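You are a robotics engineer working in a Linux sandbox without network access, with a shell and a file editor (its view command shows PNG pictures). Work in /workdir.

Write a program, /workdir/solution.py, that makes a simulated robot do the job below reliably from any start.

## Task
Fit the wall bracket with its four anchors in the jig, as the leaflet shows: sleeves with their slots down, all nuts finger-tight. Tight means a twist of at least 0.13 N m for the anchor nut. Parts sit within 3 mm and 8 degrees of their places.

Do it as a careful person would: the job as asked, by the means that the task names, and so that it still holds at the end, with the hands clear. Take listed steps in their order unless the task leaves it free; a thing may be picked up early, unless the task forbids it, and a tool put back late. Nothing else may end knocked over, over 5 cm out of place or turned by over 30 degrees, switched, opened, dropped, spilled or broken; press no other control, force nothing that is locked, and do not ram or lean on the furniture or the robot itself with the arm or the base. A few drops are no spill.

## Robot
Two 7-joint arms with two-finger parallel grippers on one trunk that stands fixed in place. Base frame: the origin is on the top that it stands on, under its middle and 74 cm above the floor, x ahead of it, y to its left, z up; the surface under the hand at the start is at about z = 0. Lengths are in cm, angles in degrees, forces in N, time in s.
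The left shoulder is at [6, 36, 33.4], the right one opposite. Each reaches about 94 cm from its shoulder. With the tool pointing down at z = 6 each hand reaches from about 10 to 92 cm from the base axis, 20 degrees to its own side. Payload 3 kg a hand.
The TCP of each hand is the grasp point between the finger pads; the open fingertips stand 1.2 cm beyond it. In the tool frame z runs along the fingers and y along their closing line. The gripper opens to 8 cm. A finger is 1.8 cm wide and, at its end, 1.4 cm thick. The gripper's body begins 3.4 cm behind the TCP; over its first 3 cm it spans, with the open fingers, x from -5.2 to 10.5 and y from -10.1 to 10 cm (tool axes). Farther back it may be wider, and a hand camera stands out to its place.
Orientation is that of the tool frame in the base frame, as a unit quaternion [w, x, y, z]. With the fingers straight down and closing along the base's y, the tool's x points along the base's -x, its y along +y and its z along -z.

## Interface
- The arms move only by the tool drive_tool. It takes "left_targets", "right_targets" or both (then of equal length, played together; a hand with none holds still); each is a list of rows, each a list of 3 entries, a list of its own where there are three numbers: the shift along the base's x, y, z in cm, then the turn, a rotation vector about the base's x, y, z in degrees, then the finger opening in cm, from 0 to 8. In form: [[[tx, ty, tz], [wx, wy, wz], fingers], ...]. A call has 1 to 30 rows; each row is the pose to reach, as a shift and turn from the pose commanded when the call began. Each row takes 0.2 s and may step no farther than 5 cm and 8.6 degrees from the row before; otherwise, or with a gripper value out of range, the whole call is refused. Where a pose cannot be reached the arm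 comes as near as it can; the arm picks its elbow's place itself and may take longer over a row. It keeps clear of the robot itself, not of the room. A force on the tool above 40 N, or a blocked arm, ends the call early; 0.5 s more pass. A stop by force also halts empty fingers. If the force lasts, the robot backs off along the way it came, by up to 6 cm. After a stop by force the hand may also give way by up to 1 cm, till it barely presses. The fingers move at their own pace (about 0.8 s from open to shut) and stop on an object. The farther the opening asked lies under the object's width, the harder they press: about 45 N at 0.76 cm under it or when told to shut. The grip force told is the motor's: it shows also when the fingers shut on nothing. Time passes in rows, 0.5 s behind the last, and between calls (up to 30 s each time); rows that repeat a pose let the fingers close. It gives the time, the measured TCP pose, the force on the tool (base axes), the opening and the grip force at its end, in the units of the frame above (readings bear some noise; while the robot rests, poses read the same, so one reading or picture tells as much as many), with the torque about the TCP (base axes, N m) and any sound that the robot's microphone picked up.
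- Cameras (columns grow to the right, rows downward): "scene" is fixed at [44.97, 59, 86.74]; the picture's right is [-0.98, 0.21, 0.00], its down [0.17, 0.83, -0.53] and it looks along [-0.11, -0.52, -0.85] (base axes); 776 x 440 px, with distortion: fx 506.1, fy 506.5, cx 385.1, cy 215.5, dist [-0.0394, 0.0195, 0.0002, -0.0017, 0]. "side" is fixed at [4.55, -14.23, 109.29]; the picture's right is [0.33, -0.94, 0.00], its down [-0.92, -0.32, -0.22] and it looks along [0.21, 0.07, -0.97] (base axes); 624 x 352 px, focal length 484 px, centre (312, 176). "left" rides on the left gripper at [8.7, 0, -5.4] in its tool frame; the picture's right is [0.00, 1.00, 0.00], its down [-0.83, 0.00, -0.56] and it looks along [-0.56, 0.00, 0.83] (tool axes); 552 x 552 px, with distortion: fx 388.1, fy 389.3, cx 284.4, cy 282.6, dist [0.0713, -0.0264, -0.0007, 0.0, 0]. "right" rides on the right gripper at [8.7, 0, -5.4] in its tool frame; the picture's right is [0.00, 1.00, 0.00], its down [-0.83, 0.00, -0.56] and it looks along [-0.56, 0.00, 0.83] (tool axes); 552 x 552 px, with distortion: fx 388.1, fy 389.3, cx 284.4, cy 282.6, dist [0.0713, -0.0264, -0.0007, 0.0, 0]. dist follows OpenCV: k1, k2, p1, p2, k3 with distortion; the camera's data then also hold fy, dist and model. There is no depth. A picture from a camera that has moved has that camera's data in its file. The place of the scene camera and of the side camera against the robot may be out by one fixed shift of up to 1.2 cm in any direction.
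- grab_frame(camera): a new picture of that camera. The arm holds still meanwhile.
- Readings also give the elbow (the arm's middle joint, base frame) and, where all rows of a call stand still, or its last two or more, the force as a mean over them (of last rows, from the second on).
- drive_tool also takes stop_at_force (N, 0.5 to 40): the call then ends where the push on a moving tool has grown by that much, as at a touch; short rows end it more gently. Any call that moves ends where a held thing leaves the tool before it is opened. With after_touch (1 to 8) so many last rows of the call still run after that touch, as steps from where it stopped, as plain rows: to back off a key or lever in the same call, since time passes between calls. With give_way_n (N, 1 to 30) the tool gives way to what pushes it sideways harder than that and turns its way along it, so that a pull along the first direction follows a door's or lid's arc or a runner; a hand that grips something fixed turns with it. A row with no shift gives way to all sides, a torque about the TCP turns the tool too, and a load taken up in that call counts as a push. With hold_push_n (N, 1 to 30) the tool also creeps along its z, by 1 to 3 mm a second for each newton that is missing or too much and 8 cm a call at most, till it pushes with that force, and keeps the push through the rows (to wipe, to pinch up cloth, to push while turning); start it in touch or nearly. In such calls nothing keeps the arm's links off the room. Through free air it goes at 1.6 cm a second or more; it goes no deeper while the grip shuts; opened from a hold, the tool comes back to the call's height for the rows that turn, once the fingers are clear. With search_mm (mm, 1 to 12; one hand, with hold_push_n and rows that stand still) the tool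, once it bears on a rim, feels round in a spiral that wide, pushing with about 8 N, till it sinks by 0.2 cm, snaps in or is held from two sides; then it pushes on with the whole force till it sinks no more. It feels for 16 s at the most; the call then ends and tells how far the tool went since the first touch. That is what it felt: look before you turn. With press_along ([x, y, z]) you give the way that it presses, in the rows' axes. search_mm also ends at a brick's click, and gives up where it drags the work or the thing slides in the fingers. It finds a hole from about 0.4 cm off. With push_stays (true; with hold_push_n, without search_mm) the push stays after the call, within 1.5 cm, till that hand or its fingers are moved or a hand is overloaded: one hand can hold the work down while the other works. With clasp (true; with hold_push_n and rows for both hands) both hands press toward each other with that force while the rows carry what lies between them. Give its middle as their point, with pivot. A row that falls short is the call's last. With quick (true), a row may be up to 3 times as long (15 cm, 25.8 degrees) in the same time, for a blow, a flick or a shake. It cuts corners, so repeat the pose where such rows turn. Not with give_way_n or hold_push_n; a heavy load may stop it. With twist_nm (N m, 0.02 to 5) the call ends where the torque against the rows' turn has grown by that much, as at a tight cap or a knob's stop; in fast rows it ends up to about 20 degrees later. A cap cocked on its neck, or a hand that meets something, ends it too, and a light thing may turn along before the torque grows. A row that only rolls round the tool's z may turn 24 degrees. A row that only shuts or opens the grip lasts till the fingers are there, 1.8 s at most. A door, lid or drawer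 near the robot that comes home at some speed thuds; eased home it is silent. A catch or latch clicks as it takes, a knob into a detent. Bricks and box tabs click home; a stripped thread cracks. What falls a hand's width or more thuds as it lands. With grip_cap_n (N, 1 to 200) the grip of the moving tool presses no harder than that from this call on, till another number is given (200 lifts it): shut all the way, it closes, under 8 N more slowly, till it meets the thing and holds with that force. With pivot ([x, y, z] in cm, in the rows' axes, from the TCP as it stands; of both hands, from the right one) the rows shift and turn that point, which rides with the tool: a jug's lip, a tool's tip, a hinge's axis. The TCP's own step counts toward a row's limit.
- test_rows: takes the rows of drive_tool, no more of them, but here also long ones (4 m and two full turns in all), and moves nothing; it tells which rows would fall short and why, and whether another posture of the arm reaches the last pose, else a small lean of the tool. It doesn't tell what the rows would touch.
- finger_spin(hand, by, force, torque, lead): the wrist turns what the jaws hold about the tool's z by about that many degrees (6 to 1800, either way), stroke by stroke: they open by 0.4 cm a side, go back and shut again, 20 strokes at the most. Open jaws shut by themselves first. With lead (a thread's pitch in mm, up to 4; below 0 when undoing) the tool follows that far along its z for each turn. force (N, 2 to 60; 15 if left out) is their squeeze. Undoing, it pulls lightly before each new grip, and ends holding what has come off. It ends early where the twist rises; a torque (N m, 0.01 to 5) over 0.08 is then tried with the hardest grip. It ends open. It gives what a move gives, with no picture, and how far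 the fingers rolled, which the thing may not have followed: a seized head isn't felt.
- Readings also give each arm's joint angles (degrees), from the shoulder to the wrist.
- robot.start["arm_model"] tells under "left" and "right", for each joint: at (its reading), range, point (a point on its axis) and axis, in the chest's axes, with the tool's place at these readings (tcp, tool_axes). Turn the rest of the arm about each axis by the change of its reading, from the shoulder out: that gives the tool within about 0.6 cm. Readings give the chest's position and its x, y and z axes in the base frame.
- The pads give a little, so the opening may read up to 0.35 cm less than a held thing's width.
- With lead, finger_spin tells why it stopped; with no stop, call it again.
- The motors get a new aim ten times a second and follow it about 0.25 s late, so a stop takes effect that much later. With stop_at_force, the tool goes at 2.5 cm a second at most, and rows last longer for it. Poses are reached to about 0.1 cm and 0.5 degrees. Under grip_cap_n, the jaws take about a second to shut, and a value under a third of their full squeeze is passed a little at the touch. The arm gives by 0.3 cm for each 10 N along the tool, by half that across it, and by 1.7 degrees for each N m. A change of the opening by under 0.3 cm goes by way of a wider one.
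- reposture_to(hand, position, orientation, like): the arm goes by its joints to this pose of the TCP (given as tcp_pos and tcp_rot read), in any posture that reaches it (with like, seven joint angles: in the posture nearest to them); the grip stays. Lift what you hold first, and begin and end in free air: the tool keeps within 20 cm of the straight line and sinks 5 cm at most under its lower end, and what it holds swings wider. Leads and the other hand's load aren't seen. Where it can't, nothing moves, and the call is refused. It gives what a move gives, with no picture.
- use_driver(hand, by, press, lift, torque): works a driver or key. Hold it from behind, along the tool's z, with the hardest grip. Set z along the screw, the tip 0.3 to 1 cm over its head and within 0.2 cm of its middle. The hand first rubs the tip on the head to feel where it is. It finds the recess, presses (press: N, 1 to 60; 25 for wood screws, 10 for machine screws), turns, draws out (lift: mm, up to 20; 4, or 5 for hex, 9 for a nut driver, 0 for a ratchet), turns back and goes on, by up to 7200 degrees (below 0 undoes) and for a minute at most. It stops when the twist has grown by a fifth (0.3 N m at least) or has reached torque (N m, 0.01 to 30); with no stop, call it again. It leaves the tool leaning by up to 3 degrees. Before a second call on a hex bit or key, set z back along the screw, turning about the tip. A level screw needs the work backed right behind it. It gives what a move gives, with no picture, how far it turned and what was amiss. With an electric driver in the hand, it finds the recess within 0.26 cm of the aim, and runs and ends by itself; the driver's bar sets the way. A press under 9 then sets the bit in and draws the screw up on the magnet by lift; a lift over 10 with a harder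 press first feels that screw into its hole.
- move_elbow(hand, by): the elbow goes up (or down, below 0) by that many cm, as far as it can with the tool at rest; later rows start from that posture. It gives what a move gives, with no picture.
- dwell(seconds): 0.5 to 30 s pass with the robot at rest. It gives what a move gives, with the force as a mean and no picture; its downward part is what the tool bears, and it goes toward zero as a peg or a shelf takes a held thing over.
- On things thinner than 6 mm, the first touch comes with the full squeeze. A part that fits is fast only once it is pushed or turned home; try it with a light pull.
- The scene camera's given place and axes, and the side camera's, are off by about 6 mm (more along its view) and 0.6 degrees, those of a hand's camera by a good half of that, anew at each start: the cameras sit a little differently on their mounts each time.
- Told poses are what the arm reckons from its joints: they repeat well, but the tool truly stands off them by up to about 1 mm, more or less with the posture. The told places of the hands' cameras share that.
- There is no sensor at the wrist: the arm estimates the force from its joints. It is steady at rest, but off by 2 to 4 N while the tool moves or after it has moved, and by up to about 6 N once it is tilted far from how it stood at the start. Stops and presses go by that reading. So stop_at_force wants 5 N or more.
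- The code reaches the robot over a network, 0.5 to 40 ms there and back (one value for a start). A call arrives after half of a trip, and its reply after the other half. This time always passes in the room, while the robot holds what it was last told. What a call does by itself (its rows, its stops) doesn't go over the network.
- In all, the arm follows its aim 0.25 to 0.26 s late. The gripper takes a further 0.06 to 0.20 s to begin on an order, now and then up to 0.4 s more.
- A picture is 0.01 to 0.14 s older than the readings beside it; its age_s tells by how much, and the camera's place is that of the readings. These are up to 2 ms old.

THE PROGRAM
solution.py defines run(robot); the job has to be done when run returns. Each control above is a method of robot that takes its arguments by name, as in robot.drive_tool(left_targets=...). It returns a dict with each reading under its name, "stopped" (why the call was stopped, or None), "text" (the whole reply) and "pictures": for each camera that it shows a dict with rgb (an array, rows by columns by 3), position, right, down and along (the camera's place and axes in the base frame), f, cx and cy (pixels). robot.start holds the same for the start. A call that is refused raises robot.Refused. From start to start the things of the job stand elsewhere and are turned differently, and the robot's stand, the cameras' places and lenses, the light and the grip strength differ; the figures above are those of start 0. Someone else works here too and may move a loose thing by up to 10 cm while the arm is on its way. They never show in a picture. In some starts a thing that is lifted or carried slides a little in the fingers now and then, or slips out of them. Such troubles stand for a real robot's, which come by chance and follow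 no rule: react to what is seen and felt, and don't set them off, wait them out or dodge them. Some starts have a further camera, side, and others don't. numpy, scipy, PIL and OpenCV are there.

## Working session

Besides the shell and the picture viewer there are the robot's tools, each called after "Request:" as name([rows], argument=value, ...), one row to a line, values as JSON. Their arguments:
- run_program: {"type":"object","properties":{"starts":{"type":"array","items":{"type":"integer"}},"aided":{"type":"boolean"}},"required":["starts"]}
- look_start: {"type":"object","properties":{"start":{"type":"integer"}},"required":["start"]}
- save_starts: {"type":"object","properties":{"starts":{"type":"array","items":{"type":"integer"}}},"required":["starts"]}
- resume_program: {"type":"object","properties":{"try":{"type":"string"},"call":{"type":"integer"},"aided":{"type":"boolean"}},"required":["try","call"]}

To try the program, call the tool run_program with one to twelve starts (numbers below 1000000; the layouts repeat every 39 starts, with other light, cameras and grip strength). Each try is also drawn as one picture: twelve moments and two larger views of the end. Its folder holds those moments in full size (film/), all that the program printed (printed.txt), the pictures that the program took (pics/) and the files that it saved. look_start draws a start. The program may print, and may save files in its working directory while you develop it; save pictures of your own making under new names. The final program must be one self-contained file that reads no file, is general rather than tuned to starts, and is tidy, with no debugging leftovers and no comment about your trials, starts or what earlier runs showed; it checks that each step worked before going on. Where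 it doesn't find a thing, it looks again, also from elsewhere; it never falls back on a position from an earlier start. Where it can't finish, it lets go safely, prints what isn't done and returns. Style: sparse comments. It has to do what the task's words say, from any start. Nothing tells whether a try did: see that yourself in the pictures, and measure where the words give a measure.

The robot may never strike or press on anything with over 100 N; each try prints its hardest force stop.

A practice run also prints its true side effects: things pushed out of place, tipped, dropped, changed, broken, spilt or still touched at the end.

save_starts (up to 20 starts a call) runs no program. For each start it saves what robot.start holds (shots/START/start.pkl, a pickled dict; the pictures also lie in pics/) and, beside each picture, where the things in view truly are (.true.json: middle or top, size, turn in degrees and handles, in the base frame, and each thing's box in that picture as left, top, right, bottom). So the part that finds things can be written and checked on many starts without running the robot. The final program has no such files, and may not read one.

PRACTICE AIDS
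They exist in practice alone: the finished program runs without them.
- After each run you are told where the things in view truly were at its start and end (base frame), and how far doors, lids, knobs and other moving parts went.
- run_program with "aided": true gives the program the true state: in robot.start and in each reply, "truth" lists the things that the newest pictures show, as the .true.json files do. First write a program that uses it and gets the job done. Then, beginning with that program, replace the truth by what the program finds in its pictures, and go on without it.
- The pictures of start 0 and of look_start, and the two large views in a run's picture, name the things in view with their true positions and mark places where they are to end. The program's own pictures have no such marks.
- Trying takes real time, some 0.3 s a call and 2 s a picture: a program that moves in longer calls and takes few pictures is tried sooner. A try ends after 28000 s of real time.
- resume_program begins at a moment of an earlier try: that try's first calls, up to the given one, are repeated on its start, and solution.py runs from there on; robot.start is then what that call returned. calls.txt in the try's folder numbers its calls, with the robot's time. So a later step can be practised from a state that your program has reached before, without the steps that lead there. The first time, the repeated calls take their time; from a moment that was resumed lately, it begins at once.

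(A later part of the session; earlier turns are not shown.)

View /workdir/dev/v.png

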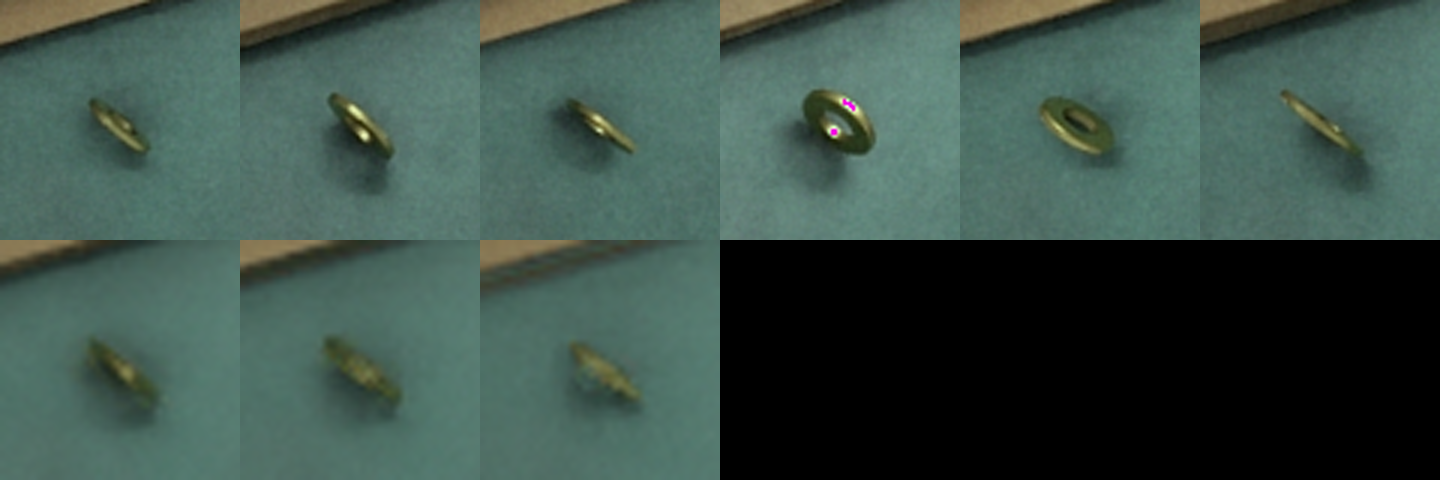

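```bash
cd /workdir/dev; sed -n 1,459p p5.py
```

```text
KINDS = ('bolt', 'sleeve', 'bracket', 'washer', 'nut')
GRIP_AT = {'bolt': 8.3, 'sleeve': 4.9, 'bracket': 3.1, 'washer': 0.125, 'nut': 0.5}
WIDTH = {'bolt': 1.12, 'sleeve': 1.57, 'bracket': 3.22, 'washer': 2.5, 'nut': 1.86}
SYMMETRY = {'bolt': 60, 'sleeve': 20, 'bracket': 180, 'washer': 20, 'nut': 20}
RELEASE = {'bolt': DECK, 'sleeve': 4.0, 'bracket': SEAT['bracket'], 'washer': 9.9, 'nut': TIP - 0.1}
PITCHES = {0: 0.0, 10: 0.7, -10: 0.7, 20: 1.0, -20: 1.2, 30: 1.5, 40: 2.0, 48: 2.5, 56: 3.0, 65: 3.8}
AIMS = ((0, 0), (0, 0), (0.13, 0), (-0.13, 0), (0, 0.12), (0, -0.12))
PAD, NARROW = np.array([0, 0, 0.3]), 0.7
CRUISE, SINK, FAR_SIDE, MOST_FOLDED = 2.3, 3.5, 69.0, 168.0
LEAD, NUT_HOLD, NUT_GAP, PRIED = 0.175, 1.42, 2.7, 1.95
# A nut's corners pry the fingers apart at about 0.009 N m for each newton of the squeeze.
SPIN_GRIP, TIGHTENING_GRIPS = 5, (14, 32)


class Site:
    """What stands where."""

    def __init__(self):
        self.jig, self.leaflet, self.boards = None, None, {}
        self.loose, self.fitted = [], {}
        self.lean = np.zeros((4, 3))

    def corners(self, kind):
        return [0] if kind == 'bracket' else range(4)

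    def vacant(self, kind):
        return [corner for corner in self.corners(kind) if (kind, corner) not in self.fitted]

    def due(self):
        """The kind of part whose turn it is, or None when all are in."""
        return next((kind for kind in KINDS if self.vacant(kind)), None)

    def covers(self, kind, corner):
        """The fitted places that lie over this one."""
        return [(k, c) for k, c in self.fitted if KINDS.index(k) > KINDS.index(kind) and (c == corner or 'bracket' in (k, kind))]

    def fit(self, part, corner):
        seat = self.seat(part.kind, corner)
        self.fitted[part.kind, corner] = Part('nut', at_height(part.pos, seat.pos[2]), rz(part.yaw)) if part.kind == 'nut' else seat

    def seat(self, kind, corner, jig=None, z=None):
        """A part in its place in the jig, on the bolts as they were last seen to stand."""
        jig = self.jig if jig is None else jig
        sockets = placed(CORNERS, jig)
        tips, yaw = sockets + self.lean * (kind != 'bolt'), jig[3] + 30 * (kind == 'bolt')
        if kind == 'bracket':
            arms, middle = sockets - sockets.mean(0), tips.mean(0)
            yaw += np.degrees(np.cross(arms, tips - middle)[:, 2].sum() / (arms ** 2).sum())
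        else:
            middle = tips[corner]
        return Part(kind, at_height(middle, (SEAT[kind] if z is None else z) + jig[2]), rz(yaw))

    def assembly(self, before):
        """The parts that may be in the jig by the time that one of this kind has its turn."""
        return [self.seat(kind, corner) for kind in KINDS[:max(1, KINDS.index(before))] for corner in self.corners(kind)]

    def parts(self):
        return self.loose + list(self.fitted.values())

    def cloud(self, without=None, parts=None):
        """Points on everything that the hand has to keep clear of."""
        parts = self.parts() if parts is None else parts
        points = [placed(JIG_POINTS, self.jig), MAST_POINTS] + [board_points(*board) for board in self.boards.items()]
        points += [] if self.leaflet is None else [leaflet_points(self.leaflet)]
        return np.vstack(points + [solid(part) for part in parts if part is not without])

    def height(self, R, gap, held=None):
        """The height of the TCP at which the hand and its load pass over all the work."""
        return max([TIP] + [solid(part)[:, 2].max() for part in self.parts() if part.top[2] > 5]) + CRUISE + lowest(R, gap, held)

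    def floor(self, part):
        """The level that the fingertips have to stay above."""
        bottom = solid(part)[:, 2].min()
        if part.kind == 'washer' and RAIL - 0.3 < bottom < RAIL + 0.5:
            return bottom - (RAIL - DECK)
        if part.tilt > 8 and not part.lying:
            return max(bottom, 0)
        return min((0.0, DECK, RAIL, 3.2, SEAT['washer']), key=lambda z: abs(z - bottom))

    def on_jig(self, part):
        return within(solid(part), self.jig, JIG_HALF).any()


class Grip:
    """One way of taking a part: the tool's pose, and the way there from above."""

    def __init__(self, arm, part, p, R, style, q, cost):
        self.arm, self.part, self.p, self.R, self.q, self.cost = arm, part, p, R, q, cost
        self.style, self.width, self.gap = style, style.width, style.width + style.slack
        self.held, self.route = self.gripped(part, p, R), None

    def gripped(self, part, p, R):
        """The part in the tool frame, once the closing fingers have turned it their way."""
        held = part.carried(-p @ R, R.T)
        if part.kind == 'washer' or abs(held.axis[1]) > 0.92:
            return held
        face = held.rot[:, 1] * held.rot[1, 1] if part.kind == 'bracket' else EY - held.axis * held.axis[1]
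        swing = turn(unit(np.cross(face, EY)), np.degrees(np.arctan2(norm(face[::2]), face[1])))
        return held.carried(PAD - swing @ PAD, swing)


# Yaws come with costs of their own. Shift moves the grip along the level, lift upward, back along the fingers, down along the part.
# A pinch has the fingertips on the floor. With a skew, the fingers turn a lying part by that angle as they close.
# With a roll, one finger is lower than the other.
Style = namedtuple('Style', 'cost pitch yaws width slack shift lift back down skew roll pinch', defaults=(1.4, 0, 0, 0, 0, 0, 0, False))
LAST_RESORT = 40
LEANS = ((50, 0, 0), (42, 0, 0.7), (-25, 180, 2.0), (-12, 180, 2.5), (0, 180, 3.0), (0, 0, 4.0), (25, 0, 4.0), (25, 180, 4.0),
         (35, 0, 4.5), (38, 180, 5.0), (50, 180, 5.0), (60, 0, 5.5), (60, 180, 6.0))


def skew_slack(width, skew):
    return NARROW + (width + 1.8 * abs(np.sin(np.radians(skew)))) / np.cos(np.radians(skew)) - width


def lying_styles(part):
    """Grips on a bolt or a sleeve that lies or leans; shallow and skew ones belong at its balance point."""
    width, balance_point = WIDTH[part.kind], 4 if part.kind == 'bolt' else 2
    downs = {down: 1.2 * abs(down - balance_point) for down in (0, 1, 2, 3, 4) + (5, 5.5) * (part.kind == 'bolt')}
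    styles = [Style(cost + 0.6 * down, pitch, [(yaw, 0)], width, down=down) for pitch, yaw, cost in LEANS for down in downs]
    styles += [Style(3 + cost + off, pitch, [(yaw, 0)], width, down=down, lift=0.4, back=0.55)
               for pitch, yaw, cost in LEANS for down, off in downs.items()]
    for skew in (25, -25, 45, -45, 60, -60) if part.tilt > 80 else ():
        yaws, cost, slack = [(skew, 0), (skew + 180, 0)], 6 + abs(skew) / 10, skew_slack(width, skew)
        styles += [Style(cost + pitch / 25 + 3 * lift + downs[down], pitch, yaws, width, slack, down=down, lift=lift, skew=skew)
                   for pitch in (0, 22, 38, 52) for down in list(downs)[::2] for lift in (0, 0.35)]
    if part.kind == 'sleeve':
        styles += [Style(6 + pitch / 25 + lift, pitch, [(90, 0), (270, 0)], LENGTH['sleeve'], lift=lift)
                   for pitch in (0, 20, 35, 48, 60) for lift in (0, 0.4)]
    return styles


def grip_styles(part, floor):
    width, both = WIDTH[part.kind], [(0, 0), (180, 0)]
    across = [(90, 0), (270, 0)]
    if part.kind == 'washer' and part.tilt > 20:
        styles = [Style(1 + cost, pitch, both, width, lift=lift) for pitch, cost in PITCHES.items() for lift in (0, 0.3)]
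    elif part.lying and part.kind == 'nut':
        styles = [Style(cost + abs(shift), pitch, both, 2.1, shift=shift)
                  for pitch, cost in ((45, 0), (30, 0.5), (0, 1.5)) for shift in (0, -0.6, 0.6)]
        styles += [Style(5 + lift, 0, across, LENGTH['nut'], lift=lift) for lift in (0, DECK)]
    elif part.lying:
        styles = lying_styles(part)
    elif part.kind == 'nut':
        yaws = [(a, (0.3, 0.9, 0.6, 0, 0.6, 0.9)[a // 10 % 6]) for a in range(0, 360, 10)]
        styles = [Style(cost + 3 * abs(shift), pitch, yaws, width, shift=shift)
                  for pitch, cost in PITCHES.items() if pitch < 50 for shift in (0, -0.55, 0.55)]
        styles += [Style(4 + 3 * abs(shift), pitch, yaws, width, shift=shift, lift=0.3)
                   for pitch in (0, 20, 40, 44) for shift in (0, -0.55, 0.55, -0.85)]
    elif part.kind == 'washer':
        yaws = [(a, 0) for a in range(0, 360, 8)]
        styles = [Style(1.2 + abs(pitch) / 5, pitch, yaws, width, lift=part.pos[2] - floor, pinch=True) for pitch in (0, 8, -8)]
        styles += [Style(4 + pitch / 10, pitch, yaws, width, shift=0.6, lift=part.pos[2] - floor, pinch=True) for pitch in (18, 30, 45)]
        styles += [Style(cost, pitch, yaws, width) for pitch, cost in PITCHES.items() if pitch < 50 and part.pos[2] > floor + 0.5]
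    else:
        yaws = both if part.kind == 'bracket' else [(a, 0) for a in range(0, 360, 12)]
        styles = [Style(cost, pitch, yaws, width) for pitch, cost in PITCHES.items() if abs(pitch) != 10 or part.kind == 'bracket']
        styles += [style._replace(cost=style.cost + 0.9, back=0.65) for style in styles if style.pitch >= 30 and part.kind != 'bracket']
    return styles + [style._replace(cost=style.cost + 1.2, slack=NARROW) for style in styles if not style.skew]


def scattered_styles(part, floor):
    """A wide scatter of grips that hold just well enough to get a part out of a tight place."""
    styles, kind, level = [], part.kind, abs(part.axis[2]) < 0.17
    count = 0 if kind == 'bracket' or kind in RODS and not part.lying else 2000 if kind in RODS else 600 if part.tilt > 20 else 200
    for lean, a, b, c, d, e in np.random.default_rng(0).uniform(-1, 1, (count, 6)):
        style = Style(LAST_RESORT + 1, 15 + 43 * lean, [(yaw + 5 * a, 0) for yaw in range(0, 360, 10)], WIDTH[kind], NARROW, 0.8 * b)
        depth = min(part.middle[2] - floor, 0.5)
        if part.lying and e > {'sleeve': 0.7, 'nut': 0}.get(kind, 1):
            style = style._replace(yaws=[(90 + 8 * a, 0), (270 + 8 * a, 0)], width=LENGTH[kind], slack=1.1, shift=0.4 * b)
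        elif kind in RODS:
            skew, low = a * abs(a) ** 0.5 * (60 if level else 20), 1.8 if kind == 'bolt' else 0.0
            along, width = (0.3, 1.95) if kind == 'bolt' and e > 0.85 else (low + (LENGTH[kind] - low) * (b + 1) / 2, style.width)
            style = Style(style.cost + abs(skew) / 20 + abs(along - LENGTH[kind] / 2) / 2, style.pitch, [(skew, 0), (skew + 180, 0)],
                          width, skew_slack(width, skew), back=0.6 * max(d, 0) * (not level), down=GRIP_AT[kind] - along, skew=skew)
            depth = min((part.pos + along * part.axis)[2] - floor - 0.25, 0.55)
        elif part.tilt > 20:
            style = style._replace(yaws=[(20 * a, 0), (180 + 20 * a, 0)], width=max(style.width, 2.1), shift=0.5 * b)
        elif kind == 'washer':
            style, depth = style._replace(shift=0.7 * np.sign(style.pitch) * abs(b), lift=part.pos[2] - floor, pinch=True), 0
        lift = max(d, 0) * 0.7 * depth
        roll = np.degrees(c * (depth - lift) / ((style.width + style.slack) / 2 + 1.4))
        styles.append(style._replace(cost=style.cost + 6 * lift + abs(roll) / 4, lift=style.lift + lift, roll=roll))
    return styles


def is_exact(part, style):
    """Whether a grip holds a part well enough to fit it without taking it anew."""
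    if part.kind == 'nut':
        return not (style.pitch or style.lift or part.tilt > 4)
    if part.kind in RODS and part.lying:
        return not (style.skew or style.lift or style.width > 5) and abs((tool(part.yaw + style.yaws[0][0], style.pitch).T @ part.axis)[0]) < 0.8
    return True


def grip_point(part, R, style, floor):
    """Where the TCP is to be."""
    inside = np.array([0, 0, 0.85]) if part.kind in RINGS and part.tilt <= 20 else PAD + style.back * UP
    p = (part.middle if style.width > 5 else part.pos + part.axis * (GRIP_AT[part.kind] - style.down)) - R @ inside
    short = floor + style.lift + 0.15 + np.abs(R[2]) @ [0.9, (style.width + style.slack) / 2 + 1.4, 1.2] - p[2]
    corner = np.clip(R[2, 0], -0.6, 0.6) * (short > 0 and part.kind == 'nut')
    return p + max(short, 0) * UP + unit(at_height(R[:, 0], 0)) * (style.shift + 0.7 * corner)


def at_rest(part):
    """How a part comes to rest that is let go of just over the table."""
    if abs(part.axis[2]) > (0.9 if part.kind in RODS else 0.55):
        return Part(part.kind, at_height(part.middle, 0), rz(heading(part.rot[:, 0])))
    return laid(part.kind, part.middle, heading(part.axis))


def samples(route, step=1.5):
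    return np.vstack([route[:1]] + [np.linspace(a, b, int(norm(b - a) / step) + 2)[1:] for a, b in zip(route, route[1:])])


def hover(route):
    """The point of a grip's way from which the part is looked at closely."""
    return route[1] + unit(route[2] - route[1]) * max(0.3, 3.2 - norm(route[1] - route[0]))


def foremost(p, R, gap):
    return (p[:, :1] + R[:, 0] @ hand_corners(gap).T).max(1)


def has_room(cloud, part):
    """Whether a part can lie in its place without running into the cloud."""
    points = solid(part)
    cloud = cloud[(cloud[:, 2] > points[:, 2].min() + 0.3) & (cloud[:, 2] < points[:, 2].max() + 2.5)]
    return not len(cloud) or cKDTree(cloud[:, :2]).query(points[:, :2])[0].min() > 0.3


def load_is_clear(cloud, held, p, R):
    """Whether a held part passes over the cloud at all these poses."""
    points = (solid(held)[::3] @ R.transpose(0, 2, 1) + p[:, None]).reshape(-1, 3)
    cloud = cloud[cloud[:, 2] > points[:, 2].min() - 0.2]
    return not len(cloud) or cKDTree(cloud * [1, 1, 0.7]).query(points * [1, 1, 0.7])[0].min() > 0.6


class Planner:
    """Chooses arms, grips and ways."""

    def __init__(self, site, arms):
        self.site, self.arms = site, arms
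        self.failed, self.barred, self.shunned = [], [], []

    def rate(self, arm, p, R, gap, cloud, seed=None):
        q, cost = arm.rate(p, R, gap, cloud, seed)
        cost[foremost(p, R, gap) > FAR_SIDE] = np.inf
        for grips, near, alike in ((self.failed, 0.4, 2.5), (self.barred, 1.2, np.inf)):
            for grip in (grip for grip in grips if grip.arm is arm):
                cost += np.where(norm(p - grip.p) < 2, np.where(norm(rotvec(R @ grip.R.T)) < 14, alike, near), 0)
        return q, cost

    def grips(self, part, cloud, style):
        """The grips of one style that the hand has room for and an arm can reach."""
        start = part.yaw if part.kind in ('bracket', 'nut') else heading(part.axis) * (part.tilt > 20)
        R = np.array([tool(start + yaw, style.pitch) for yaw, _ in style.yaws]) @ turn(EX, style.roll)
        p = np.array([grip_point(part, rotation, style, self.site.floor(part)) for rotation in R])
        roomy = np.nonzero(hand_room(cloud, p, R, style.width, 0.1) > 0)[0]
        for arm in self.arms if len(roomy) else ():
            for k, q, cost in zip(roomy, *self.rate(arm, p[roomy], R[roomy], style.width + style.slack, cloud)):
                cost += style.cost + style.yaws[k][1] + 0.4 * arm.parked + np.abs(q - arm.joints()).max() / 400
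                grip = Grip(arm, part, p[k], R[k], style, q, cost)
                if np.isfinite(cost) and (not style.skew or abs(part.axis[2]) > 0.17 or has_room(cloud, grip.held.carried(p[k], R[k]))):
                    yield grip

    def way_up(self, grip, cloud):
        """Finds the grip's way between the part and the travelling height."""
        arm, part, p, R = grip.arm, grip.part, grip.p, grip.R
        lift = p + UP * (0.6 if part.lying or part.pos[2] < 0.6 else {'bolt': 2.6, 'sleeve': 1.9}.get(part.kind, 0.6))
        top, outward = self.site.height(R, grip.gap, grip.held), unit(at_height(p - arm.base, 0))
        crowd = np.vstack([cloud, solid(part)])
        ways = [(way, 12) for way in (UP, -R[:, 2], unit(UP + outward), unit(UP + 2.2 * outward))]
        if grip.cost > LAST_RESORT:
            ways += [(unit(UP + slant * aside), length) for slant in (0.4, 1.2, 4) for length in (5, 12) for aside in around(8)]
        for way, length in ways:
            bend = lift + way * min(length, (top - lift[2]) / way[2])
            route = np.array([p, lift, bend, at_height(bend, top)])
            path = samples(route)
            turns = np.tile(R, (len(path), 1, 1))
            if arm.body_room(path, turns).min() <= 0 or any(hand_room(crowd, point[None], R[None], grip.gap, 0.1)[0] <= 0 for point in path):
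                continue
            q, cost = self.rate(arm, path, turns, grip.gap, crowd, grip.q)
            aloft = path[:, 2] > lift[2] + 0.01
            if np.isfinite(cost).all() and (way[2] > 0.999 or load_is_clear(cloud, grip.held, path[aloft], turns[aloft])):
                grip.route, grip.q = route, q[-1]
                return True
        return False

    def best_grip(self, parts, usable=lambda grip: True, scenery=None, limit=LAST_RESORT, exact=False):
        """The cheapest grip on any of the parts that has a way up and is usable."""
        choice = grip_styles if limit <= LAST_RESORT else scattered_styles
        styles = [(style, part) for part in parts for style in choice(part, self.site.floor(part))
                  if style.cost < limit and (not exact or is_exact(part, style))]
        styles.sort(key=lambda pair: pair[0].cost)
        clouds, waiting = {part: self.site.cloud(part, scenery) for part in parts}, []
        for (style, part), bound in zip(styles, [style.cost for style, _ in styles[1:]] + [limit]):
            waiting = sorted(waiting + list(self.grips(part, clouds[part], style)), key=lambda grip: grip.cost)
            while waiting and waiting[0].cost < min(bound + 0.4 * (bound > style.cost), limit):
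                grip = waiting.pop(0)
                if self.way_up(grip, clouds[grip.part]) and usable(grip):
                    return grip
        return None

    def eased(self, grip, nut, route, R):
        """The way and turn of a grip on a nut, changed a little where that gives the fingers more room at their sides."""
        gap, cloud, ahead = grip.width + NARROW, self.site.cloud(grip.part), unit(at_height(R[:, 0], 0))
        shifts = [shift for shift in (0, -0.12, 0.12, -0.24, 0.24) if abs(grip.style.shift + shift) <= max(0.3, abs(grip.style.shift))]
        changes = list(itertools.product(shifts, (0, -4, 4, -8, 8)))
        p = np.array([nut.pos + rz(angle) @ (route[0] + shift * ahead - nut.pos) for shift, angle in changes])
        turns = np.array([rz(angle) @ R for _, angle in changes])
        room = hand_room(cloud[cloud[:, 2] > route[0][2] - lowest(R, gap)], p, turns, gap, 0.2)
        k = np.argmax(room - np.abs(changes) @ [0.1, 0.004])
        return route + p[k] - route[0], turns[k]

    def deliveries(self, arm, held, p, R, cloud, extra):
        """Those poses at which a held part can be let go of, the best first, with the posture at the travelling height."""
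        gap = max(WIDTH[held.kind], abs(held.axis[1]) * LENGTH[held.kind]) + 0.8
        q, cost = self.rate(arm, p, R, gap, cloud)
        cost = cost + extra + np.abs(q - arm.joints()).max(1) / 300
        if held.kind == 'nut' and p[0, 2] > TIP:
            cost += arm.roll_left(q, 1) / 50 + np.where(q[:, 3] > MOST_FOLDED, np.inf, 0)
        for k in np.argsort(cost)[:min(np.isfinite(cost).sum(), 8)]:
            path = samples(np.array([p[k], at_height(p[k], self.site.height(R[k], gap, held))]), 2.5)
            turns = np.tile(R[k], (len(path), 1, 1))
            postures, costs = self.rate(arm, path, turns, gap, cloud, q[k])
            if np.isfinite(costs).all() and (held.kind != 'bracket' or p[k, 2] > TIP or load_is_clear(cloud, held, path, turns)):
                yield p[k], R[k], postures[-1]

    def insertion(self, arm, held, corner, without=None):
        """How a held part is brought into its place, or None."""
        seat = self.site.seat(held.kind, corner, arm.jig, RELEASE[held.kind])
        options = list(itertools.product((0, 1.5, 3.0) if held.kind == 'sleeve' else (0,), range(0, 360, SYMMETRY[held.kind])))
        R, higher = np.array([rz(a) @ seat.rot @ held.rot.T for _, a in options]), np.array(options)[:, 0]
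        p = seat.pos - R @ held.pos + np.outer(higher, UP)
        return next(self.deliveries(arm, held, p, R, self.site.cloud(without), higher / 2), None)

    def nut_grip(self, nut):
        """The arm, posture and pose in which to take a nut on its bolt, with room to turn it."""
        R = np.array([tool(nut.yaw + 30 + a) for a in range(0, 360, 60)])
        p, options = np.tile(nut.pos + NUT_HOLD * UP, (6, 1)), []
        cloud = self.site.cloud(parts=self.site.loose + [part for part in self.site.fitted.values() if part.kind != 'washer'])
        for arm in self.arms:
            q, cost = self.rate(arm, p, R, NUT_GAP, cloud)
            cost += 2 * arm.parked + 5 * (arm.roll_left(q, -1) < 120) + 5 * (q[:, 3] > MOST_FOLDED) + np.abs(q - arm.joints()).max(1) / 200
            options += [(cost[k], arm, q[k], p[k], R[k]) for k in np.nonzero(np.isfinite(cost))[0]]
        if not options:
            raise Trouble('no hand can get at a nut on its bolt')
        return min(options, key=lambda option: option[0])[1:]

    def serving(self, kind):
        """The arms that reach the next place for a kind of part with their fingers down."""
        seat = self.site.seat(kind, self.site.vacant(kind)[0])
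        p, R = np.tile(at_height(seat.pos, TIP + 1), (4, 1)), np.array([tool(yaw) for yaw in range(0, 360, 90)])
        postures = (arm.kin.solve(p, R, arm.seeds(p, R), 24) for arm in self.arms)
        return [arm for arm, (q, solved) in zip(self.arms, postures) if (solved & (q[:, 3] < MOST_FOLDED)).any()] or self.arms

    def free_spots(self, arm, size, near, without, shared):
        """Open places on the table within the arm's easy reach, and if shared within the other's too; the best ones first."""
        site = self.site
        spots = lattice((20, 2), (50, 2), (0, 1)) + at_height(site.jig, 0)
        cloud = site.cloud(without)
        low, tall = (cKDTree(cloud[cloud[:, 2] > z, :2]).query(spots[:, :2])[0] for z in (0.05, 4.0))
        assembly = norm(np.maximum(np.abs((spots - at_height(site.jig, 0)) @ rz(site.jig[3]))[:, :2] - PLATE_HALF, 0))
        own, other = (norm(spots[:, :2] - one.base[:2]) for one in (arm, arm.other))
        cost = (norm(spots - near) / 40 + np.clip(size + 3.5 - low, 0, 9) + np.clip(8 - tall, 0, 9) / 2
                + np.clip(10 - assembly, 0, 9) / 2 + np.clip(30 - own, 0, 99) / 2 + np.clip(own - 62, 0, 99) / 4
                + np.clip(24 - other, 0, 99) / 2 + np.clip(20 - spots[:, 0], 0, 99) / 4)
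        if shared:
            cost += np.clip(30 - other, 0, 99) / 2 + np.clip(other - 62, 0, 99) / 4
        cost[(low < size + 1.2) | (assembly < 6)] = np.inf
        for place in self.shunned:
            cost[norm(spots - place) < 13 + size] = np.inf
        chosen = []
        for k in np.argsort(cost)[:min(np.isfinite(cost).sum(), 250)]:
            if all(norm(spots[k] - spot) > 5 for spot in chosen):
                chosen.append(spots[k])
        return chosen[:8]

    def placings(self, arm, held, pitches, near, without, flat):
        """For one free spot after another, ways to set a held part down at one of the pitches, each with the part at rest."""
        R = np.array([tool(yaw, pitch) for pitch in pitches for yaw in range(0, 360, 30)])
        drop = np.maximum(lowest(R, WIDTH[held.kind] + 0.8) + 0.08, -(R[:, 2] @ solid(held).T).min(1))
        size = 8.5 if held.kind == 'bracket' else max(1.5, flat * LENGTH[held.kind] / 2)
        cloud = self.site.cloud(without)
        for spot in self.free_spots(arm, size, near, without, not flat and arm not in self.serving(held.kind)):
            p = np.c_[spot[:2] - (R @ held.middle)[:, :2], drop]
            for found in itertools.islice(self.deliveries(arm, held, p, R, cloud, np.repeat(list(pitches.values()), 12)), 8 if flat else 1):
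                yield found, at_rest(held.carried(*found[:2]))

    def deposit(self, arm, held, near, without=None):
        """Where and how to set a held part down, as upright as the hand can turn it, so that it is easy to take again."""
        site, ring, serving = self.site, held.kind in RINGS, self.serving(held.kind)
        natural = wrap(np.degrees(np.arctan2(held.axis[0], -held.axis[2])), 180 if ring else 360)
        attitudes = [({pitch: 2 + abs(pitch - natural) / 15 for pitch in (-25, -12, 0, 25, 45) if ring} | {natural: 0}, False)]
        if abs(held.axis[1]) > 0.7:
            attitudes = [({0: 0}, True)]
        elif abs(natural) > 30 and held.kind in RODS:
            level = wrap(natural + 90, 180)
            attitudes += [({np.clip(level, -24, 55): 3, level: 0}, True)] * bool(-45 < level < 80)
        later = site.assembly(held.kind) + [part for part in site.loose if part is not without and KINDS.index(part.kind) > KINDS.index(held.kind)]
        best, limit = None, 8.0
        for pitches, flat in attitudes:
            for found, part in self.placings(arm, held, pitches, near, without, flat):
                again = self.best_grip([part], lambda grip: part.lying or grip.arm in serving, later, limit, exact=part.kind in RODS)
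                if again and again.cost < 1.4 + 1.2 * (part.kind == 'washer'):
                    return found
                if again or not best:
                    best, limit = found, again.cost if again else limit
            if limit < 4:
                break
        return best

    def line(self, arm, start, goal, cloud, sag=np.inf):
        """The tool's poses on the joints' straight way, lifted by sag at most to pass over the work; None where it isn't clear."""
        q = np.linspace(start, goal, int(np.abs(goal - start).max()) + 2)
        p, R = arm.kin.forward(q)[:2]
        lift = np.maximum(self.site.height(R, arm.opening, arm.held) - p[:, 2], 0)
        p[:, 2] += lift
        steps = np.maximum(norm(np.diff(p, axis=0)) / 3.8, norm(rotvec(R[1:] @ R[:-1].transpose(0, 2, 1))) / 7.0)
        k = np.unique(np.searchsorted(np.cumsum(steps), np.arange(1, steps.sum() - 0.3, 0.95)))
        q, p, R = q[k], p[k], R[k]
        if not len(k) or (lift.max() <= sag and min(arm.body_room(p, R).min() + 0.3, arm.link_room(q, cloud).min() + 1) > 0
                          and hand_room(cloud, p, R, arm.opening).min() > 0 and foremost(p, R, arm.opening).max() < FAR_SIDE + 1
                          and (arm.held is None or load_is_clear(cloud, arm.held, p, R))):
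            return list(zip(p, R))
        return None

    def flight(self, arm, goal):
        """Tool poses that lead high over the work to a posture, or None."""
        cloud, start = self.site.cloud(), arm.nominal()
        for via in ([], [arm.hub(start)], [arm.hub(goal)], [arm.hub(start), arm.hub(goal)], [arm.hub(start, 0), arm.hub(goal, 0)]):
            stops = [start, *via, goal]
            legs = [self.line(arm, a, b, cloud) for a, b in zip(stops, stops[1:])]
            if all(leg is not None for leg in legs):
                return sum(legs, [])
        return None

    def aloft(self, arm, q, cloud):
        """A posture and its pose over that of q, high enough for a move by the joints, or None."""
        p, R = arm.kin.forward(q)[:2]
        p[:, 2] = np.maximum(p[:, 2], self.site.height(R, arm.opening, arm.held) + SINK)
        for out in (0, 5, -5):
            place = p + out * unit(at_height(p[0] - arm.base, 0))
            posture, solved = arm.kin.solve(place, R, q, 24)
            if solved[0] and arm.body_room(place, R)[0] > 0 and hand_room(cloud, place, R, arm.opening)[0] > 0:
                return posture[0], place[0], R[0]
        return None

    def swing(self, arm, goal):
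        """The two ends of a clear move by the joints, or None; as such a move may stray, it keeps well off the leaflet."""
        cloud = self.site.cloud()
        ends = [self.aloft(arm, q, cloud) for q in (arm.joints(), goal)]
        if not all(ends) or self.line(arm, ends[0][0], ends[1][0], cloud, 0) is None:
            return None
        p, R = arm.kin.forward(np.linspace(ends[0][0], ends[1][0], 20))[:2]
        room = hand_room(cloud[cloud[:, 2] > LUG_TOP + TIP], p, R, arm.opening, 6)
        return ends if room.min() > min(room[0], room[-1]) - 1 else None
```

```bash
cd /workdir/dev; sed -n 1,460p p6.py
```

```text
def recognise(tracers, part):
    """A loose part, fitted anew near the place where it was seen before."""
    angles = {'nut': (0, -15, 15, 30), 'bracket': (0, -3, 3)}.get(part.kind, (0,)) if part.tilt < 8 else (0, -4, 4)
    guess = seek(tracers, spun(part, angles), 1.0, close=True)[0]
    seen = refine(tracers, guess, *((0.1, 2.0) if part.tilt > 8 else (0.03, 0.3)))
    seen.score = min(seen.score, seek(tracers[-1:], [seen], 0.1)[0].score + 0.15)
    return seen


def in_fingers(view, held, sagging=0):
    """A held part's pose in the tool frame, fitted anew; sagging is the way in which a bolt may have swung far about the tool's y."""
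    tracers, model = [Tracer(view)] + [Tracer(view, golden=True)] * (held.kind == 'bolt'), EDGES[held.kind]
    pivot = held.pos + held.axis * ((PAD - held.pos) @ held.axis if held.kind in RODS else GRIP_AT[held.kind])

    def moved(x):
        swing = turn([x[3], x[4], 0], 1)
        return Part(held.kind, pivot + x[:3] + swing @ (held.pos - pivot), swing @ held.rot @ rz(x[5]))

    def place(x, _):
        part = moved(x).carried(view.tcp, view.rot)
        return part.rot, part.pos

    def rating(x, shifts=np.zeros((1, 3))):
        shifts = shifts @ view.rot.T
        if held.kind != 'bolt':
            return support(tracers, model, place, x, shifts)
        R, t = place(x, view)
        head = Tracer.sample(tracers[0].smooth, view.project(t + 0.45 * R[:, 2] + np.outer([-0.6, 0.6], view.rot[:, 1]) + shifts[:, None]))
        foreign = (brightness(head) > 0) & (tints(head)[0] < 0.06)
        return np.mean([support(tracers, feature, place, x, shifts) for feature in (head_edges, tip_edges)], 0) - 0.2 * foreign.all(1)

    rod, wide, tried = held.kind in RODS, bool(sagging), []
    offsets = lattice((0.3 + 0.4 * rod * abs(held.axis[0]), 0.06), (0.06 * (not wide), 0.06), (1.0, 0.08))
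    slant = np.degrees(np.arctan2(held.axis[0], held.axis[2]))
    pitches = sagging * np.arange(0, 71, 2) if wide else np.arange(-15, 16, 1.5)
    for pitch, spin in itertools.product(pitches, range(-30, 30, 10) if held.kind == 'bolt' else (0,)):
        shifts = offsets @ turn(EY, rod * (slant + pitch)).T
        doubt = (0.05 * norm(offsets * [3, 3, 1]) + 0.004 * abs(pitch)) / (4 if wide else 1)
        scores = rating([0, 0, 0, 0, pitch, spin], shifts) - doubt
        tried.append((scores.max(), [*shifts[scores.argmax()], 0, pitch, spin]))
    start, spin = np.array(max(tried)[1]), {'bolt': 15, 'bracket': 0.5, 'nut': 2}.get(held.kind, 0.01)
    x = fit(tracers, model, place, start * wide, [0.1, 0.04, 0.3, 0.5, 3, spin], (3, 2.5, 2), start)
    x = x if rating(x)[0] > rating(start)[0] - 0.12 else start
    part = moved(x)
    part.score = rating(x)[0]
    note('  in fingers', held.kind, x, round(part.score, 2), 'grid', np.array(max(tried)[1]), round(max(tried)[0], 2))
    return part


def shows_brass(tracers, sleeve):
    """Whether the bare bolt shows where the sleeve's flank should be."""
    tones = []
    for tracer in tracers:
        flank = 0.8 * around(24, heading(tracer.view.pos - sleeve.pos) - 15)[:3, None] + np.outer(np.linspace(1.5, 5.3, 12), UP)
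        pixels = tracer.view.project(flank + sleeve.pos)
        tones += list(tints(tracer.sample(tracer.smooth, pixels))[0][tracer.sample(tracer.free, pixels, cv2.INTER_NEAREST) > 0])
    return len(tones) < 12 or np.median(tones) > 0.04


def is_covered(tracers, bolts):
    """Whether the black bracket shows in place of any of the bolts' ends."""
    ends = np.array([bolt.top + 0.3 * around(6) for bolt in bolts])
    return np.mean([black(tracer.sample(tracer.smooth, tracer.view.project(ends))) for tracer in tracers], (0, 2)).max() > 0.5


def tip_at(tracers, stud, reach=0.5):
    """The bolt whose threaded end shows near that of the given one."""
    return refine(tracers, seek(tracers, [stud], reach, tip_edges, close=True)[0], 0.02, 0.1, tip_edges)


def perched(tracers, seat):
    """The washer that fits best as one that leans from the plate on the end of this seat's bolt, or lies on that end."""
    tracers = tracers + [Tracer(tracer.view, golden=True) for tracer in tracers]
    guesses = [Part.centred('washer', seat.pos + R @ [0.4, 0, 1.03], R @ turn(EY, 47)) for R in map(rz, range(0, 360, 12))]
    guesses.append(Part('washer', at_height(seat.pos, TIP)))
    return max((refine(tracers, guess, 0.05, 4) for guess in seek(tracers, guesses, 0.48)[:4]), key=lambda part: part.score)


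class Job:
    """The work, step by step."""

    def __init__(self, robot):
        readings = dict(robot.start)
        self.arms = left, right = [Arm(robot, hand, readings) for hand in HANDS]
        left.other, right.other = right, left
        self.site = Site()
        self.planner = Planner(self.site, self.arms)
        self.arm, self.way_out, self.surveys, self.sagging, self.tightened = left, [], 0, 0, {}
        self.setbacks = (Trouble, robot.Refused, ValueError, cv2.error)

    # Getting about

    def swing(self, goal):
        """Goes over the goal by the joints, which keeps the elbow up; tells whether it did."""
        ends = self.planner.swing(self.arm, goal)
        if ends and norm(ends[0][1] - self.arm.pose()[0]) > 1.2:
            self.arm.move(ends[0][1])
        return bool(ends) and self.arm.reposture(*ends[1])

    def swing_near(self, q):
        return self.swing(q) or self.swing(q + (self.arm.hub(q) - q) / 4)

    def cross(self, q, p, R):
        arm = self.arm
        change = np.abs(q - arm.joints())
        if (change[:6].max() > 25 or change[6] > 70) and not self.swing_near(q) and change[:6].max() > 40 and self.swing(arm.hub(q)):
            self.swing_near(q)
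        if not arm.is_at(p, R):
            poses = self.planner.flight(arm, q)
            if poses is None:
                raise Unreached('there was no clear way')
            arm.follow(poses + [(p, R)], rest=1)

    def draw_back(self):
        """Takes the hand a little toward the middle of its own reach, and raises the elbow."""
        arm = self.arm
        p, R = arm.pose()
        shift = 6 * unit(at_height(arm.base + 35 * EX - p, 0))
        if hand_room(self.site.cloud(), (p + shift)[None], R[None], arm.opening)[0] > 0:
            arm.drive([(shift * k / 2, np.zeros(3)) for k in (1, 2)])
        arm.raise_elbow()

    def travel(self, q, p, R):
        """Goes high over the work to the pose p, R, which has the posture q."""
        self.way_out = []
        try:
            self.cross(q, p, R)
        except Unreached:
            self.draw_back()
            self.cross(q, p, R)

    def fly_to(self, p, R):
        """Travels to a pose in free air, if the arm can take it."""
        q, cost = self.planner.rate(self.arm, p[None], R[None], self.arm.opening, self.site.cloud())
        if np.isfinite(cost[0]):
            self.travel(q[0], p, R)
        return np.isfinite(cost[0])

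    def withdraw(self):
        """Back up to the travelling height, the way the hand came, or else edging away from the robot."""
        arm = self.arm
        p, R = arm.pose()
        way = [point for point in self.way_out if point[2] > p[2] + 0.05] or [p]
        top = self.site.height(R, arm.opening, arm.held)
        way += [at_height(way[-1], top)] if way[-1][2] < top - 0.1 else []
        for _ in range(4):
            try:
                arm.follow([(point, R) for point in way], step=3.0, rest=1)
                break
            except Unreached:
                p = arm.pose()[0]
                nearest = min((arm.base, arm.other.base, TRUNK), key=lambda base: norm((p - base)[:2]))
                away = unit(at_height(p - nearest if norm((p - arm.base)[:2]) < 70 else p - nearest + 3 * (arm.base - p), 0))
                way = [at_height(p + 3 * away, top)]
        self.way_out = []

    def go_to_rest(self):
        arm, q = self.arm, self.arm.rest()
        p, R = (value[0] for value in arm.kin.forward(q)[:2])
        if self.surveys:
            self.travel(q, p, R)
        elif not arm.is_at(p, R) and not arm.reposture(q):
            raise Trouble('an arm could not go to its rest')

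    def fold_to(self, q):
        arm = self.arm
        if not (arm.reposture(q) or arm.reposture((arm.rest() + PARKED) / 2) and arm.reposture(q)):
            raise Trouble('an arm found no way to or from its parking place')

    def park(self):
        if not self.arm.parked:
            self.go_to_rest()
            self.fold_to(PARKED)
            self.arm.parked = True

    def use(self, arm):
        """Brings this arm out, and the other one out of its way."""
        if arm is not self.arm:
            self.park()
            self.arm = arm
        if arm.parked:
            self.fold_to(arm.rest())
            arm.parked = False

    # Looking

    def view_from(self, p, R):
        q, solved = self.arm.kin.solve(p[None], R[None], self.arm.seeds(p[None], R[None]), 30)
        return [self.arm.look()] if solved[0] and self.arm.reposture(q[0], p, R) else []

    def view_down(self, camera, pitch=34.3):
        return self.view_from(camera - tool(0, pitch) @ CAMERA_AT, tool(0, pitch))

    def prepare(self):
        """Finds the jig, and measures each hand camera's mount by it."""
        for self.arm in self.arms:
            self.arm.move(at_height(self.arm.pose()[0], 38))
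        self.use(self.arms[0])
        for camera in ((38, 4, 48), (30, -8, 46), (30, 20, 46), (44, -16, 48), (44, 26, 48)):
            found = [find_jig(view) for view in self.view_down(np.array(camera, float))]
            if found and found[0][1] > 0.4:
                break
        else:
            raise Trouble('the jig was not found')
        for arm in self.arms:
            self.use(arm)
            self.measure_mount(found[0][0] if arm is self.arms[0] else self.arms[0].jig)
        self.site.jig = np.mean([arm.jig for arm in self.arms], 0)

    def measure_mount(self, jig):
        arm, views = self.arm, []
        bearing = heading(jig[:3] - arm.kin.base)
        for offset in (0, 25):
            for yaw, pitch, z, back in ((-90, 0, 19, 0), (-20, 0, 19, 0), (50, 0, 19, 0), (110, 0, 19, 0), (170, 0, 19, 0),
                                        (90, 30, 24, 6), (0, 35, 18, 6), (0, -15, 18, -12)):
                yaw = bearing + arm.side * (yaw - offset)
                views += self.view_from(at_height(jig, z) + back * rz(yaw) @ EX, tool(yaw, pitch))
            arm.jig, score = calibrate(views, jig) if len(views) > 4 else (jig, 0)
            note('mount', arm.hand, arm.jig, arm.mount.offset, score, len(views))
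            if score > 0.55:
                return
        raise Trouble('the jig was not seen clearly')

    def survey(self, known=()):
        """Looks the whole table over for the parts besides the known ones, from other places each time."""
        site, views = self.site, []
        shift = np.array([(0, 0), (-3, 6), (3, -6), (-5, -3)][self.surveys % 4])
        for arm in (self.arm, self.arm.other):
            self.use(arm)
            self.go_to_rest()
            ys = [y for y in site.jig[1] + shift[1] + np.arange(-48, 49, 16) if (y > 0) == (arm.side > 0)][::arm.side]
            taken = []
            for x, pitch, row in ((41, 27, ys[::-1]), (24, 34.3, ys)):
                for y in row:
                    taken += self.view_down(np.array([x + shift[0], y, 40.0]), pitch)
            if taken and not self.surveys:
                balance(taken)
            views += taken
        self.surveys += 1
        bases = [(arm.base, 8.0) for arm in self.arms] + [(TRUNK, 6.0)]
        found = Survey(views, [-4, site.jig[1] - 63], [66, site.jig[1] + 63], site.jig, bases, site.fitted.get(('bracket', 0)))
        site.boards.update(found.boards)
        site.leaflet = site.leaflet if found.leaflet is None else found.leaflet

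        def look_closer(point):
            site.loose = found.parts[len(site.fitted):]
            return [tracer.view for tracer in self.views_around(point)]

        wanted = {kind: len(site.vacant(kind)) - sum(part.kind == kind for part in known) for kind in KINDS}
        found.find_parts([*site.fitted.values(), *known], wanted, look_closer, [grip.part for grip in self.planner.failed])
        site.loose = found.parts[len(site.fitted):]
        note('survey', site.leaflet, site.boards, *site.loose)

    def seated(self, tracers, kind, corner, allowance=0.0):
        """The part as it shows in its place in the jig, or None."""
        seat = self.site.seat(kind, corner, self.arm.jig)
        tracers = [tracer for tracer in tracers if tracer.shows(seat.top)]
        if not tracers or (kind == 'sleeve' and shows_brass(tracers, seat)):
            return None
        guesses = spun(seat, range(0, 60, 10) if kind == 'nut' else (-2, 0, 2) if kind == 'bracket' else (0,))
        guesses += [guess.carried(rise * UP, np.eye(3)) for guess in guesses for rise in (0.5, 1.0) if kind == 'nut']
        model = washer_outline if kind == 'washer' else None
        guess = max(seek(tracers, guesses, 0.25, model), key=lambda guess: guess.score - 0.2 * guess.pos[2])
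        part = refine(tracers, guess, 0.1, 0.5, model)
        note('  seated?', kind, corner, part.middle - seat.middle, round(part.score, 2), round(part.tilt, 1), round(wrap(part.yaw - seat.yaw, 60), 1))
        off = norm((part.middle - seat.middle) * [1, 1, kind != 'nut'])
        return part if part.score > LEAST_SEATED[kind] - allowance and off < 0.4 + 4 * allowance else None

    def watch_tips(self, tracers):
        """Notes how the bolts stand."""
        for corner in range(4):
            socket = placed(CORNERS, self.arm.jig)[corner] + UP * (DECK + self.arm.jig[2])
            watching = [tracer for tracer in tracers if tracer.shows(socket + UP * LENGTH['bolt'])]
            if ('bolt', corner) in self.site.fitted and watching:
                stud = tip_at(watching, Part('bolt', socket + self.site.lean[corner]))
                note('  tip', corner, stud.top - socket, round(stud.score, 2))
                if stud.score > 0.45:
                    self.site.lean[corner] = at_height(stud.top - socket, 0)

    def views_of(self, point, yaws=(0, 80, -80)):
        """Tracers of ever more views of a point with the empty hand."""
        for yaw in heading(point[:3] - self.arm.kin.base) + np.array(yaws):
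            if self.fly_to(at_height(point, 21) + 5 * rz(yaw) @ EX, tool(yaw, 12)):
                yield Tracer(self.arm.look())

    def views_around(self, point):
        """Tracers of up to three close views, by the arm that is out or else by the other."""
        tracers = []
        for arm in (self.arm, self.arm.other):
            if len(tracers) < 2 and norm((point - arm.base)[:2]) < 78:
                self.use(arm)
                with suppress(Unreached):
                    tracers.extend(itertools.islice(self.views_of(point, (0, 80, -80, 140, -140, 40, -40)), 3 - len(tracers)))
        return tracers

    def confirm(self, kind, corner):
        """The part as it shows in its place, from where the hand is or else from more sides."""
        tracers = []
        for tracer in itertools.chain([Tracer(self.arm.look())], self.views_of(self.site.jig)):
            tracers.append(tracer)
            self.watch_tips(tracers)
            part = self.seated(tracers, kind, corner)
            if part:
                self.site.fit(part, corner)
                return
        raise Trouble(f'a {kind} is not in its place')

    def inspect(self):
        """Finds out anew what is in the jig, as far as it shows; gives the washers that hang on a bolt's end."""
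        site, tracers = self.site, list(self.views_of(self.site.jig))
        if not tracers:
            raise Trouble('the jig cannot be looked at')
        self.watch_tips(tracers)
        covered = site.due() == 'bracket' and is_covered(tracers, [site.seat('bolt', corner) for corner in range(4)])
        for kind in ['bracket'] if covered else KINDS[KINDS.index(site.due() or 'nut')::-1]:
            for corner in (corner for corner in site.corners(kind) if not site.covers(kind, corner)):
                part = self.seated(tracers, kind, corner, 0.05 if site.fitted.pop((kind, corner), None) else 0)
                if part:
                    site.fit(part, corner)
                elif kind == 'nut':
                    self.tightened.pop(corner, None)
        hanging = [perched(tracers, site.seat('washer', corner, self.arm.jig)) for corner in site.vacant('washer') if site.due() == 'washer']
        note('  hanging?', *hanging)
        return [part for part in hanging if part.score > 0.36]

    # Handling

    def approach(self, grip):
        """Brings the open fingers round the part; gives the part as seen, or None if it has to be planned for anew."""
        arm, part, R = grip.arm, grip.part, grip.R
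        self.use(arm)
        arm.opening = grip.gap
        self.travel(grip.q, grip.route[-1], R)
        if not arm.can_follow([(point, R) for point in grip.route[-2::-1]]):
            raise Unreached(f'a {part.kind} is out of reach')
        if abs(arm.read('finger_gap') - grip.gap) > 0.2:
            arm.fingers(grip.gap)
        tracers, route = [], grip.route
        for near in (False, True):
            if near:
                self.way_out, above = route[1:], hover(route)
                arm.follow([(point, R) for point in route[-2:1:-1] if point[2] > above[2]] + [(above, R)], rest=1)
            tracers.append(Tracer(arm.look()))
            seen = recognise(tracers, part)
            note('  seen', seen, seen.middle - grip.part.middle)
            awkward = part.kind in RINGS and part.tilt > 20 or self.site.on_jig(part) or grip.cost > LAST_RESORT
            if seen.score < least_score(part) - (0.13 if awkward else 0.05):
                if near or grip.cost < LAST_RESORT and tracers[0].shows(part.middle):
                    raise Trouble(f'a {part.kind} is no longer where it was')
                tracers.clear()
                continue
            swing = rz(wrap(seen.yaw - grip.part.yaw, 60) if part.lying or part.kind in ('bracket', 'nut') else 0)
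            reverse = part.kind == 'sleeve' and slot_side(tracers, seen) < -0.25 * len(tracers)
            if reverse and not part.lying:
                raise Trouble('a sleeve stands upside down')
            if reverse or norm(seen.middle - grip.part.middle) > 0.6 or norm(rotvec(swing)) > 10:
                self.site.loose[self.site.loose.index(grip.part)] = flipped(seen) if reverse else seen
                self.withdraw()
                return None
            part, R = seen, swing @ grip.R
            route = grip.route + at_height(seen.middle + swing @ (grip.p - grip.part.middle) - grip.p, 0)
        if part.kind == 'nut' and part.tilt < 8:
            note('  easing', route[0], heading(R[:, 1]) - 90)
            route, R = self.planner.eased(grip, part, route, R)
            note('  eased', route[0], heading(R[:, 1]) - 90)
        self.way_out = route[1:]
        if not grip.style.skew and hand_room(self.site.cloud(grip.part), route[:1], R[None], grip.gap)[0] < 0.15:
            arm.fingers(grip.width + NARROW)
        arm.follow([(point, R) for point in (hover(route), route[1])], step=1.0, stop_at_force=10)
        arm.follow([(point, R) for point in steps(route[1], route[0], [route[0][2]])], rest=1, stop_at_force=10)
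        if arm.pose()[0][2] > route[0][2] + 0.2:
            raise Trouble(f'the fingers met something on the way to a {part.kind}')
        return part

    def pick(self, grip):
        """Takes a part and lifts it; tells whether it was where the plan had it."""
        note('pick', grip.arm.hand, grip.part, 'yaw', round(heading(grip.R[:, 1]) - 90), 'pitch', round(np.degrees(np.arcsin(grip.R[2, 0]))), 'cost', round(grip.cost, 2), grip.q)
        try:
            part = self.approach(grip)
            if part is None:
                return False
            arm = self.arm
            if grip.style.pinch:
                arm.descend(arm.pose()[0][2] - 0.6, 0.08, 6)
                arm.move(arm.pose()[0] + 0.02 * UP)
            if not -0.3 < arm.shut() - grip.width < 0.35:
                raise Trouble(f'the fingers did not get hold of a {part.kind}')
        except Unreached:
            self.planner.barred.append(grip)
            self.withdraw()
            return False
        except Trouble:
            self.planner.failed.append(grip)
            raise
        p, R = arm.pose()
        held = grip.gripped(part, p, R)
        between = held.middle if grip.width > 5 else held.pos + held.axis * GRIP_AT[part.kind]
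        centring = between * [part.kind in (*RODS, 'washer') and not (part.lying or grip.style.shift), 1, 0]
        arm.held, arm.width = Part(part.kind, held.pos - centring, grip.held.rot), arm.read('finger_gap')
        self.sagging = -np.sign(np.cross(EY, held.middle - PAD) @ R[2]) * (part.kind == 'bolt' and part.lying)
        self.site.loose.remove(grip.part)
        self.withdraw()
        return True

    def check_load(self):
        """Measures how the part lies in the fingers."""
        view = self.arm.look()
        held = in_fingers(view, self.arm.held)
        if self.sagging and held.score < 0.36:
            swung = in_fingers(view, self.arm.held, self.sagging)
            held = swung if swung.score > max(0.33, 0.28 + 0.62 * held.score) else held
        if held.score > 0.3:
            self.arm.held = held
        return view

    def release(self):
        self.arm.let_go(self.arm.width + 0.8)
        self.withdraw()

    def set_aside(self):
        """Sets what is held down on a free piece of the table."""
        arm = self.arm
        self.check_load()
        anyhow = self.planner.placings(arm, arm.held, {0: 0, 25: 1}, arm.pose()[0], None, True)
        found = self.planner.deposit(arm, arm.held, arm.pose()[0]) or next(anyhow, [None])[0]
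        if found is None:
            raise Trouble(f'there is no room to set a {arm.held.kind} down')
        p, R, q = found
        note('set aside', arm.held.kind, p, 'pitch', round(np.degrees(np.arcsin(R[2, 0]))))
        self.travel(q, at_height(p, self.site.height(R, arm.opening, arm.held)), R)
        arm.move(p + 1.8 * UP, R)
        arm.follow([(point, R) for point in steps(p + 1.8 * UP, p - 0.4 * UP, [p[2]])], stop_at_force=6)
        self.site.loose.append(at_rest(arm.held.carried(*arm.pose())))
        self.release()

    def line_up(self, corner):
        """Brings the held part over its place; gives the tool's pose for letting go."""
        arm, kind = self.arm, self.arm.held.kind
        for looks in range(4):
            found = self.planner.insertion(arm, arm.held, corner)
            if found is None:
                raise Trouble(f'a {kind} cannot be brought to its place as it is held')
            p, R, q = found
            if looks and norm(rotvec(R @ arm.pose()[1].T)) < 25:
                return p, R
            aside = 3.0 if R[2, 0] > 0.2 and kind != 'bolt' else 0.0
            self.travel(q, at_height(p - aside * unit(at_height(R[:, 0], 0)), self.site.height(R, arm.opening, arm.held)), R)
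            view = self.check_load()
            self.watch_tips([Tracer(view, solid(arm.held.carried(view.tcp, view.rot)))])
        raise Trouble(f'a {kind} keeps shifting in the fingers')

    def lower(self, corner, aside):
        """Lowers the held part into its place, with the aim shifted aside; tells whether it went in."""
        arm, kind = self.arm, self.arm.held.kind
        p, R = self.line_up(corner)
        p = p + rz(heading(R[:, 1]) - 90) @ at_height(aside, 0)
        entry = p + UP * ((SOCKET_TOP if kind == 'bolt' else TIP) + arm.jig[2] - (p + R @ arm.held.pos)[2])
        arm.move(at_height(p, arm.pose()[0][2]), R)
```

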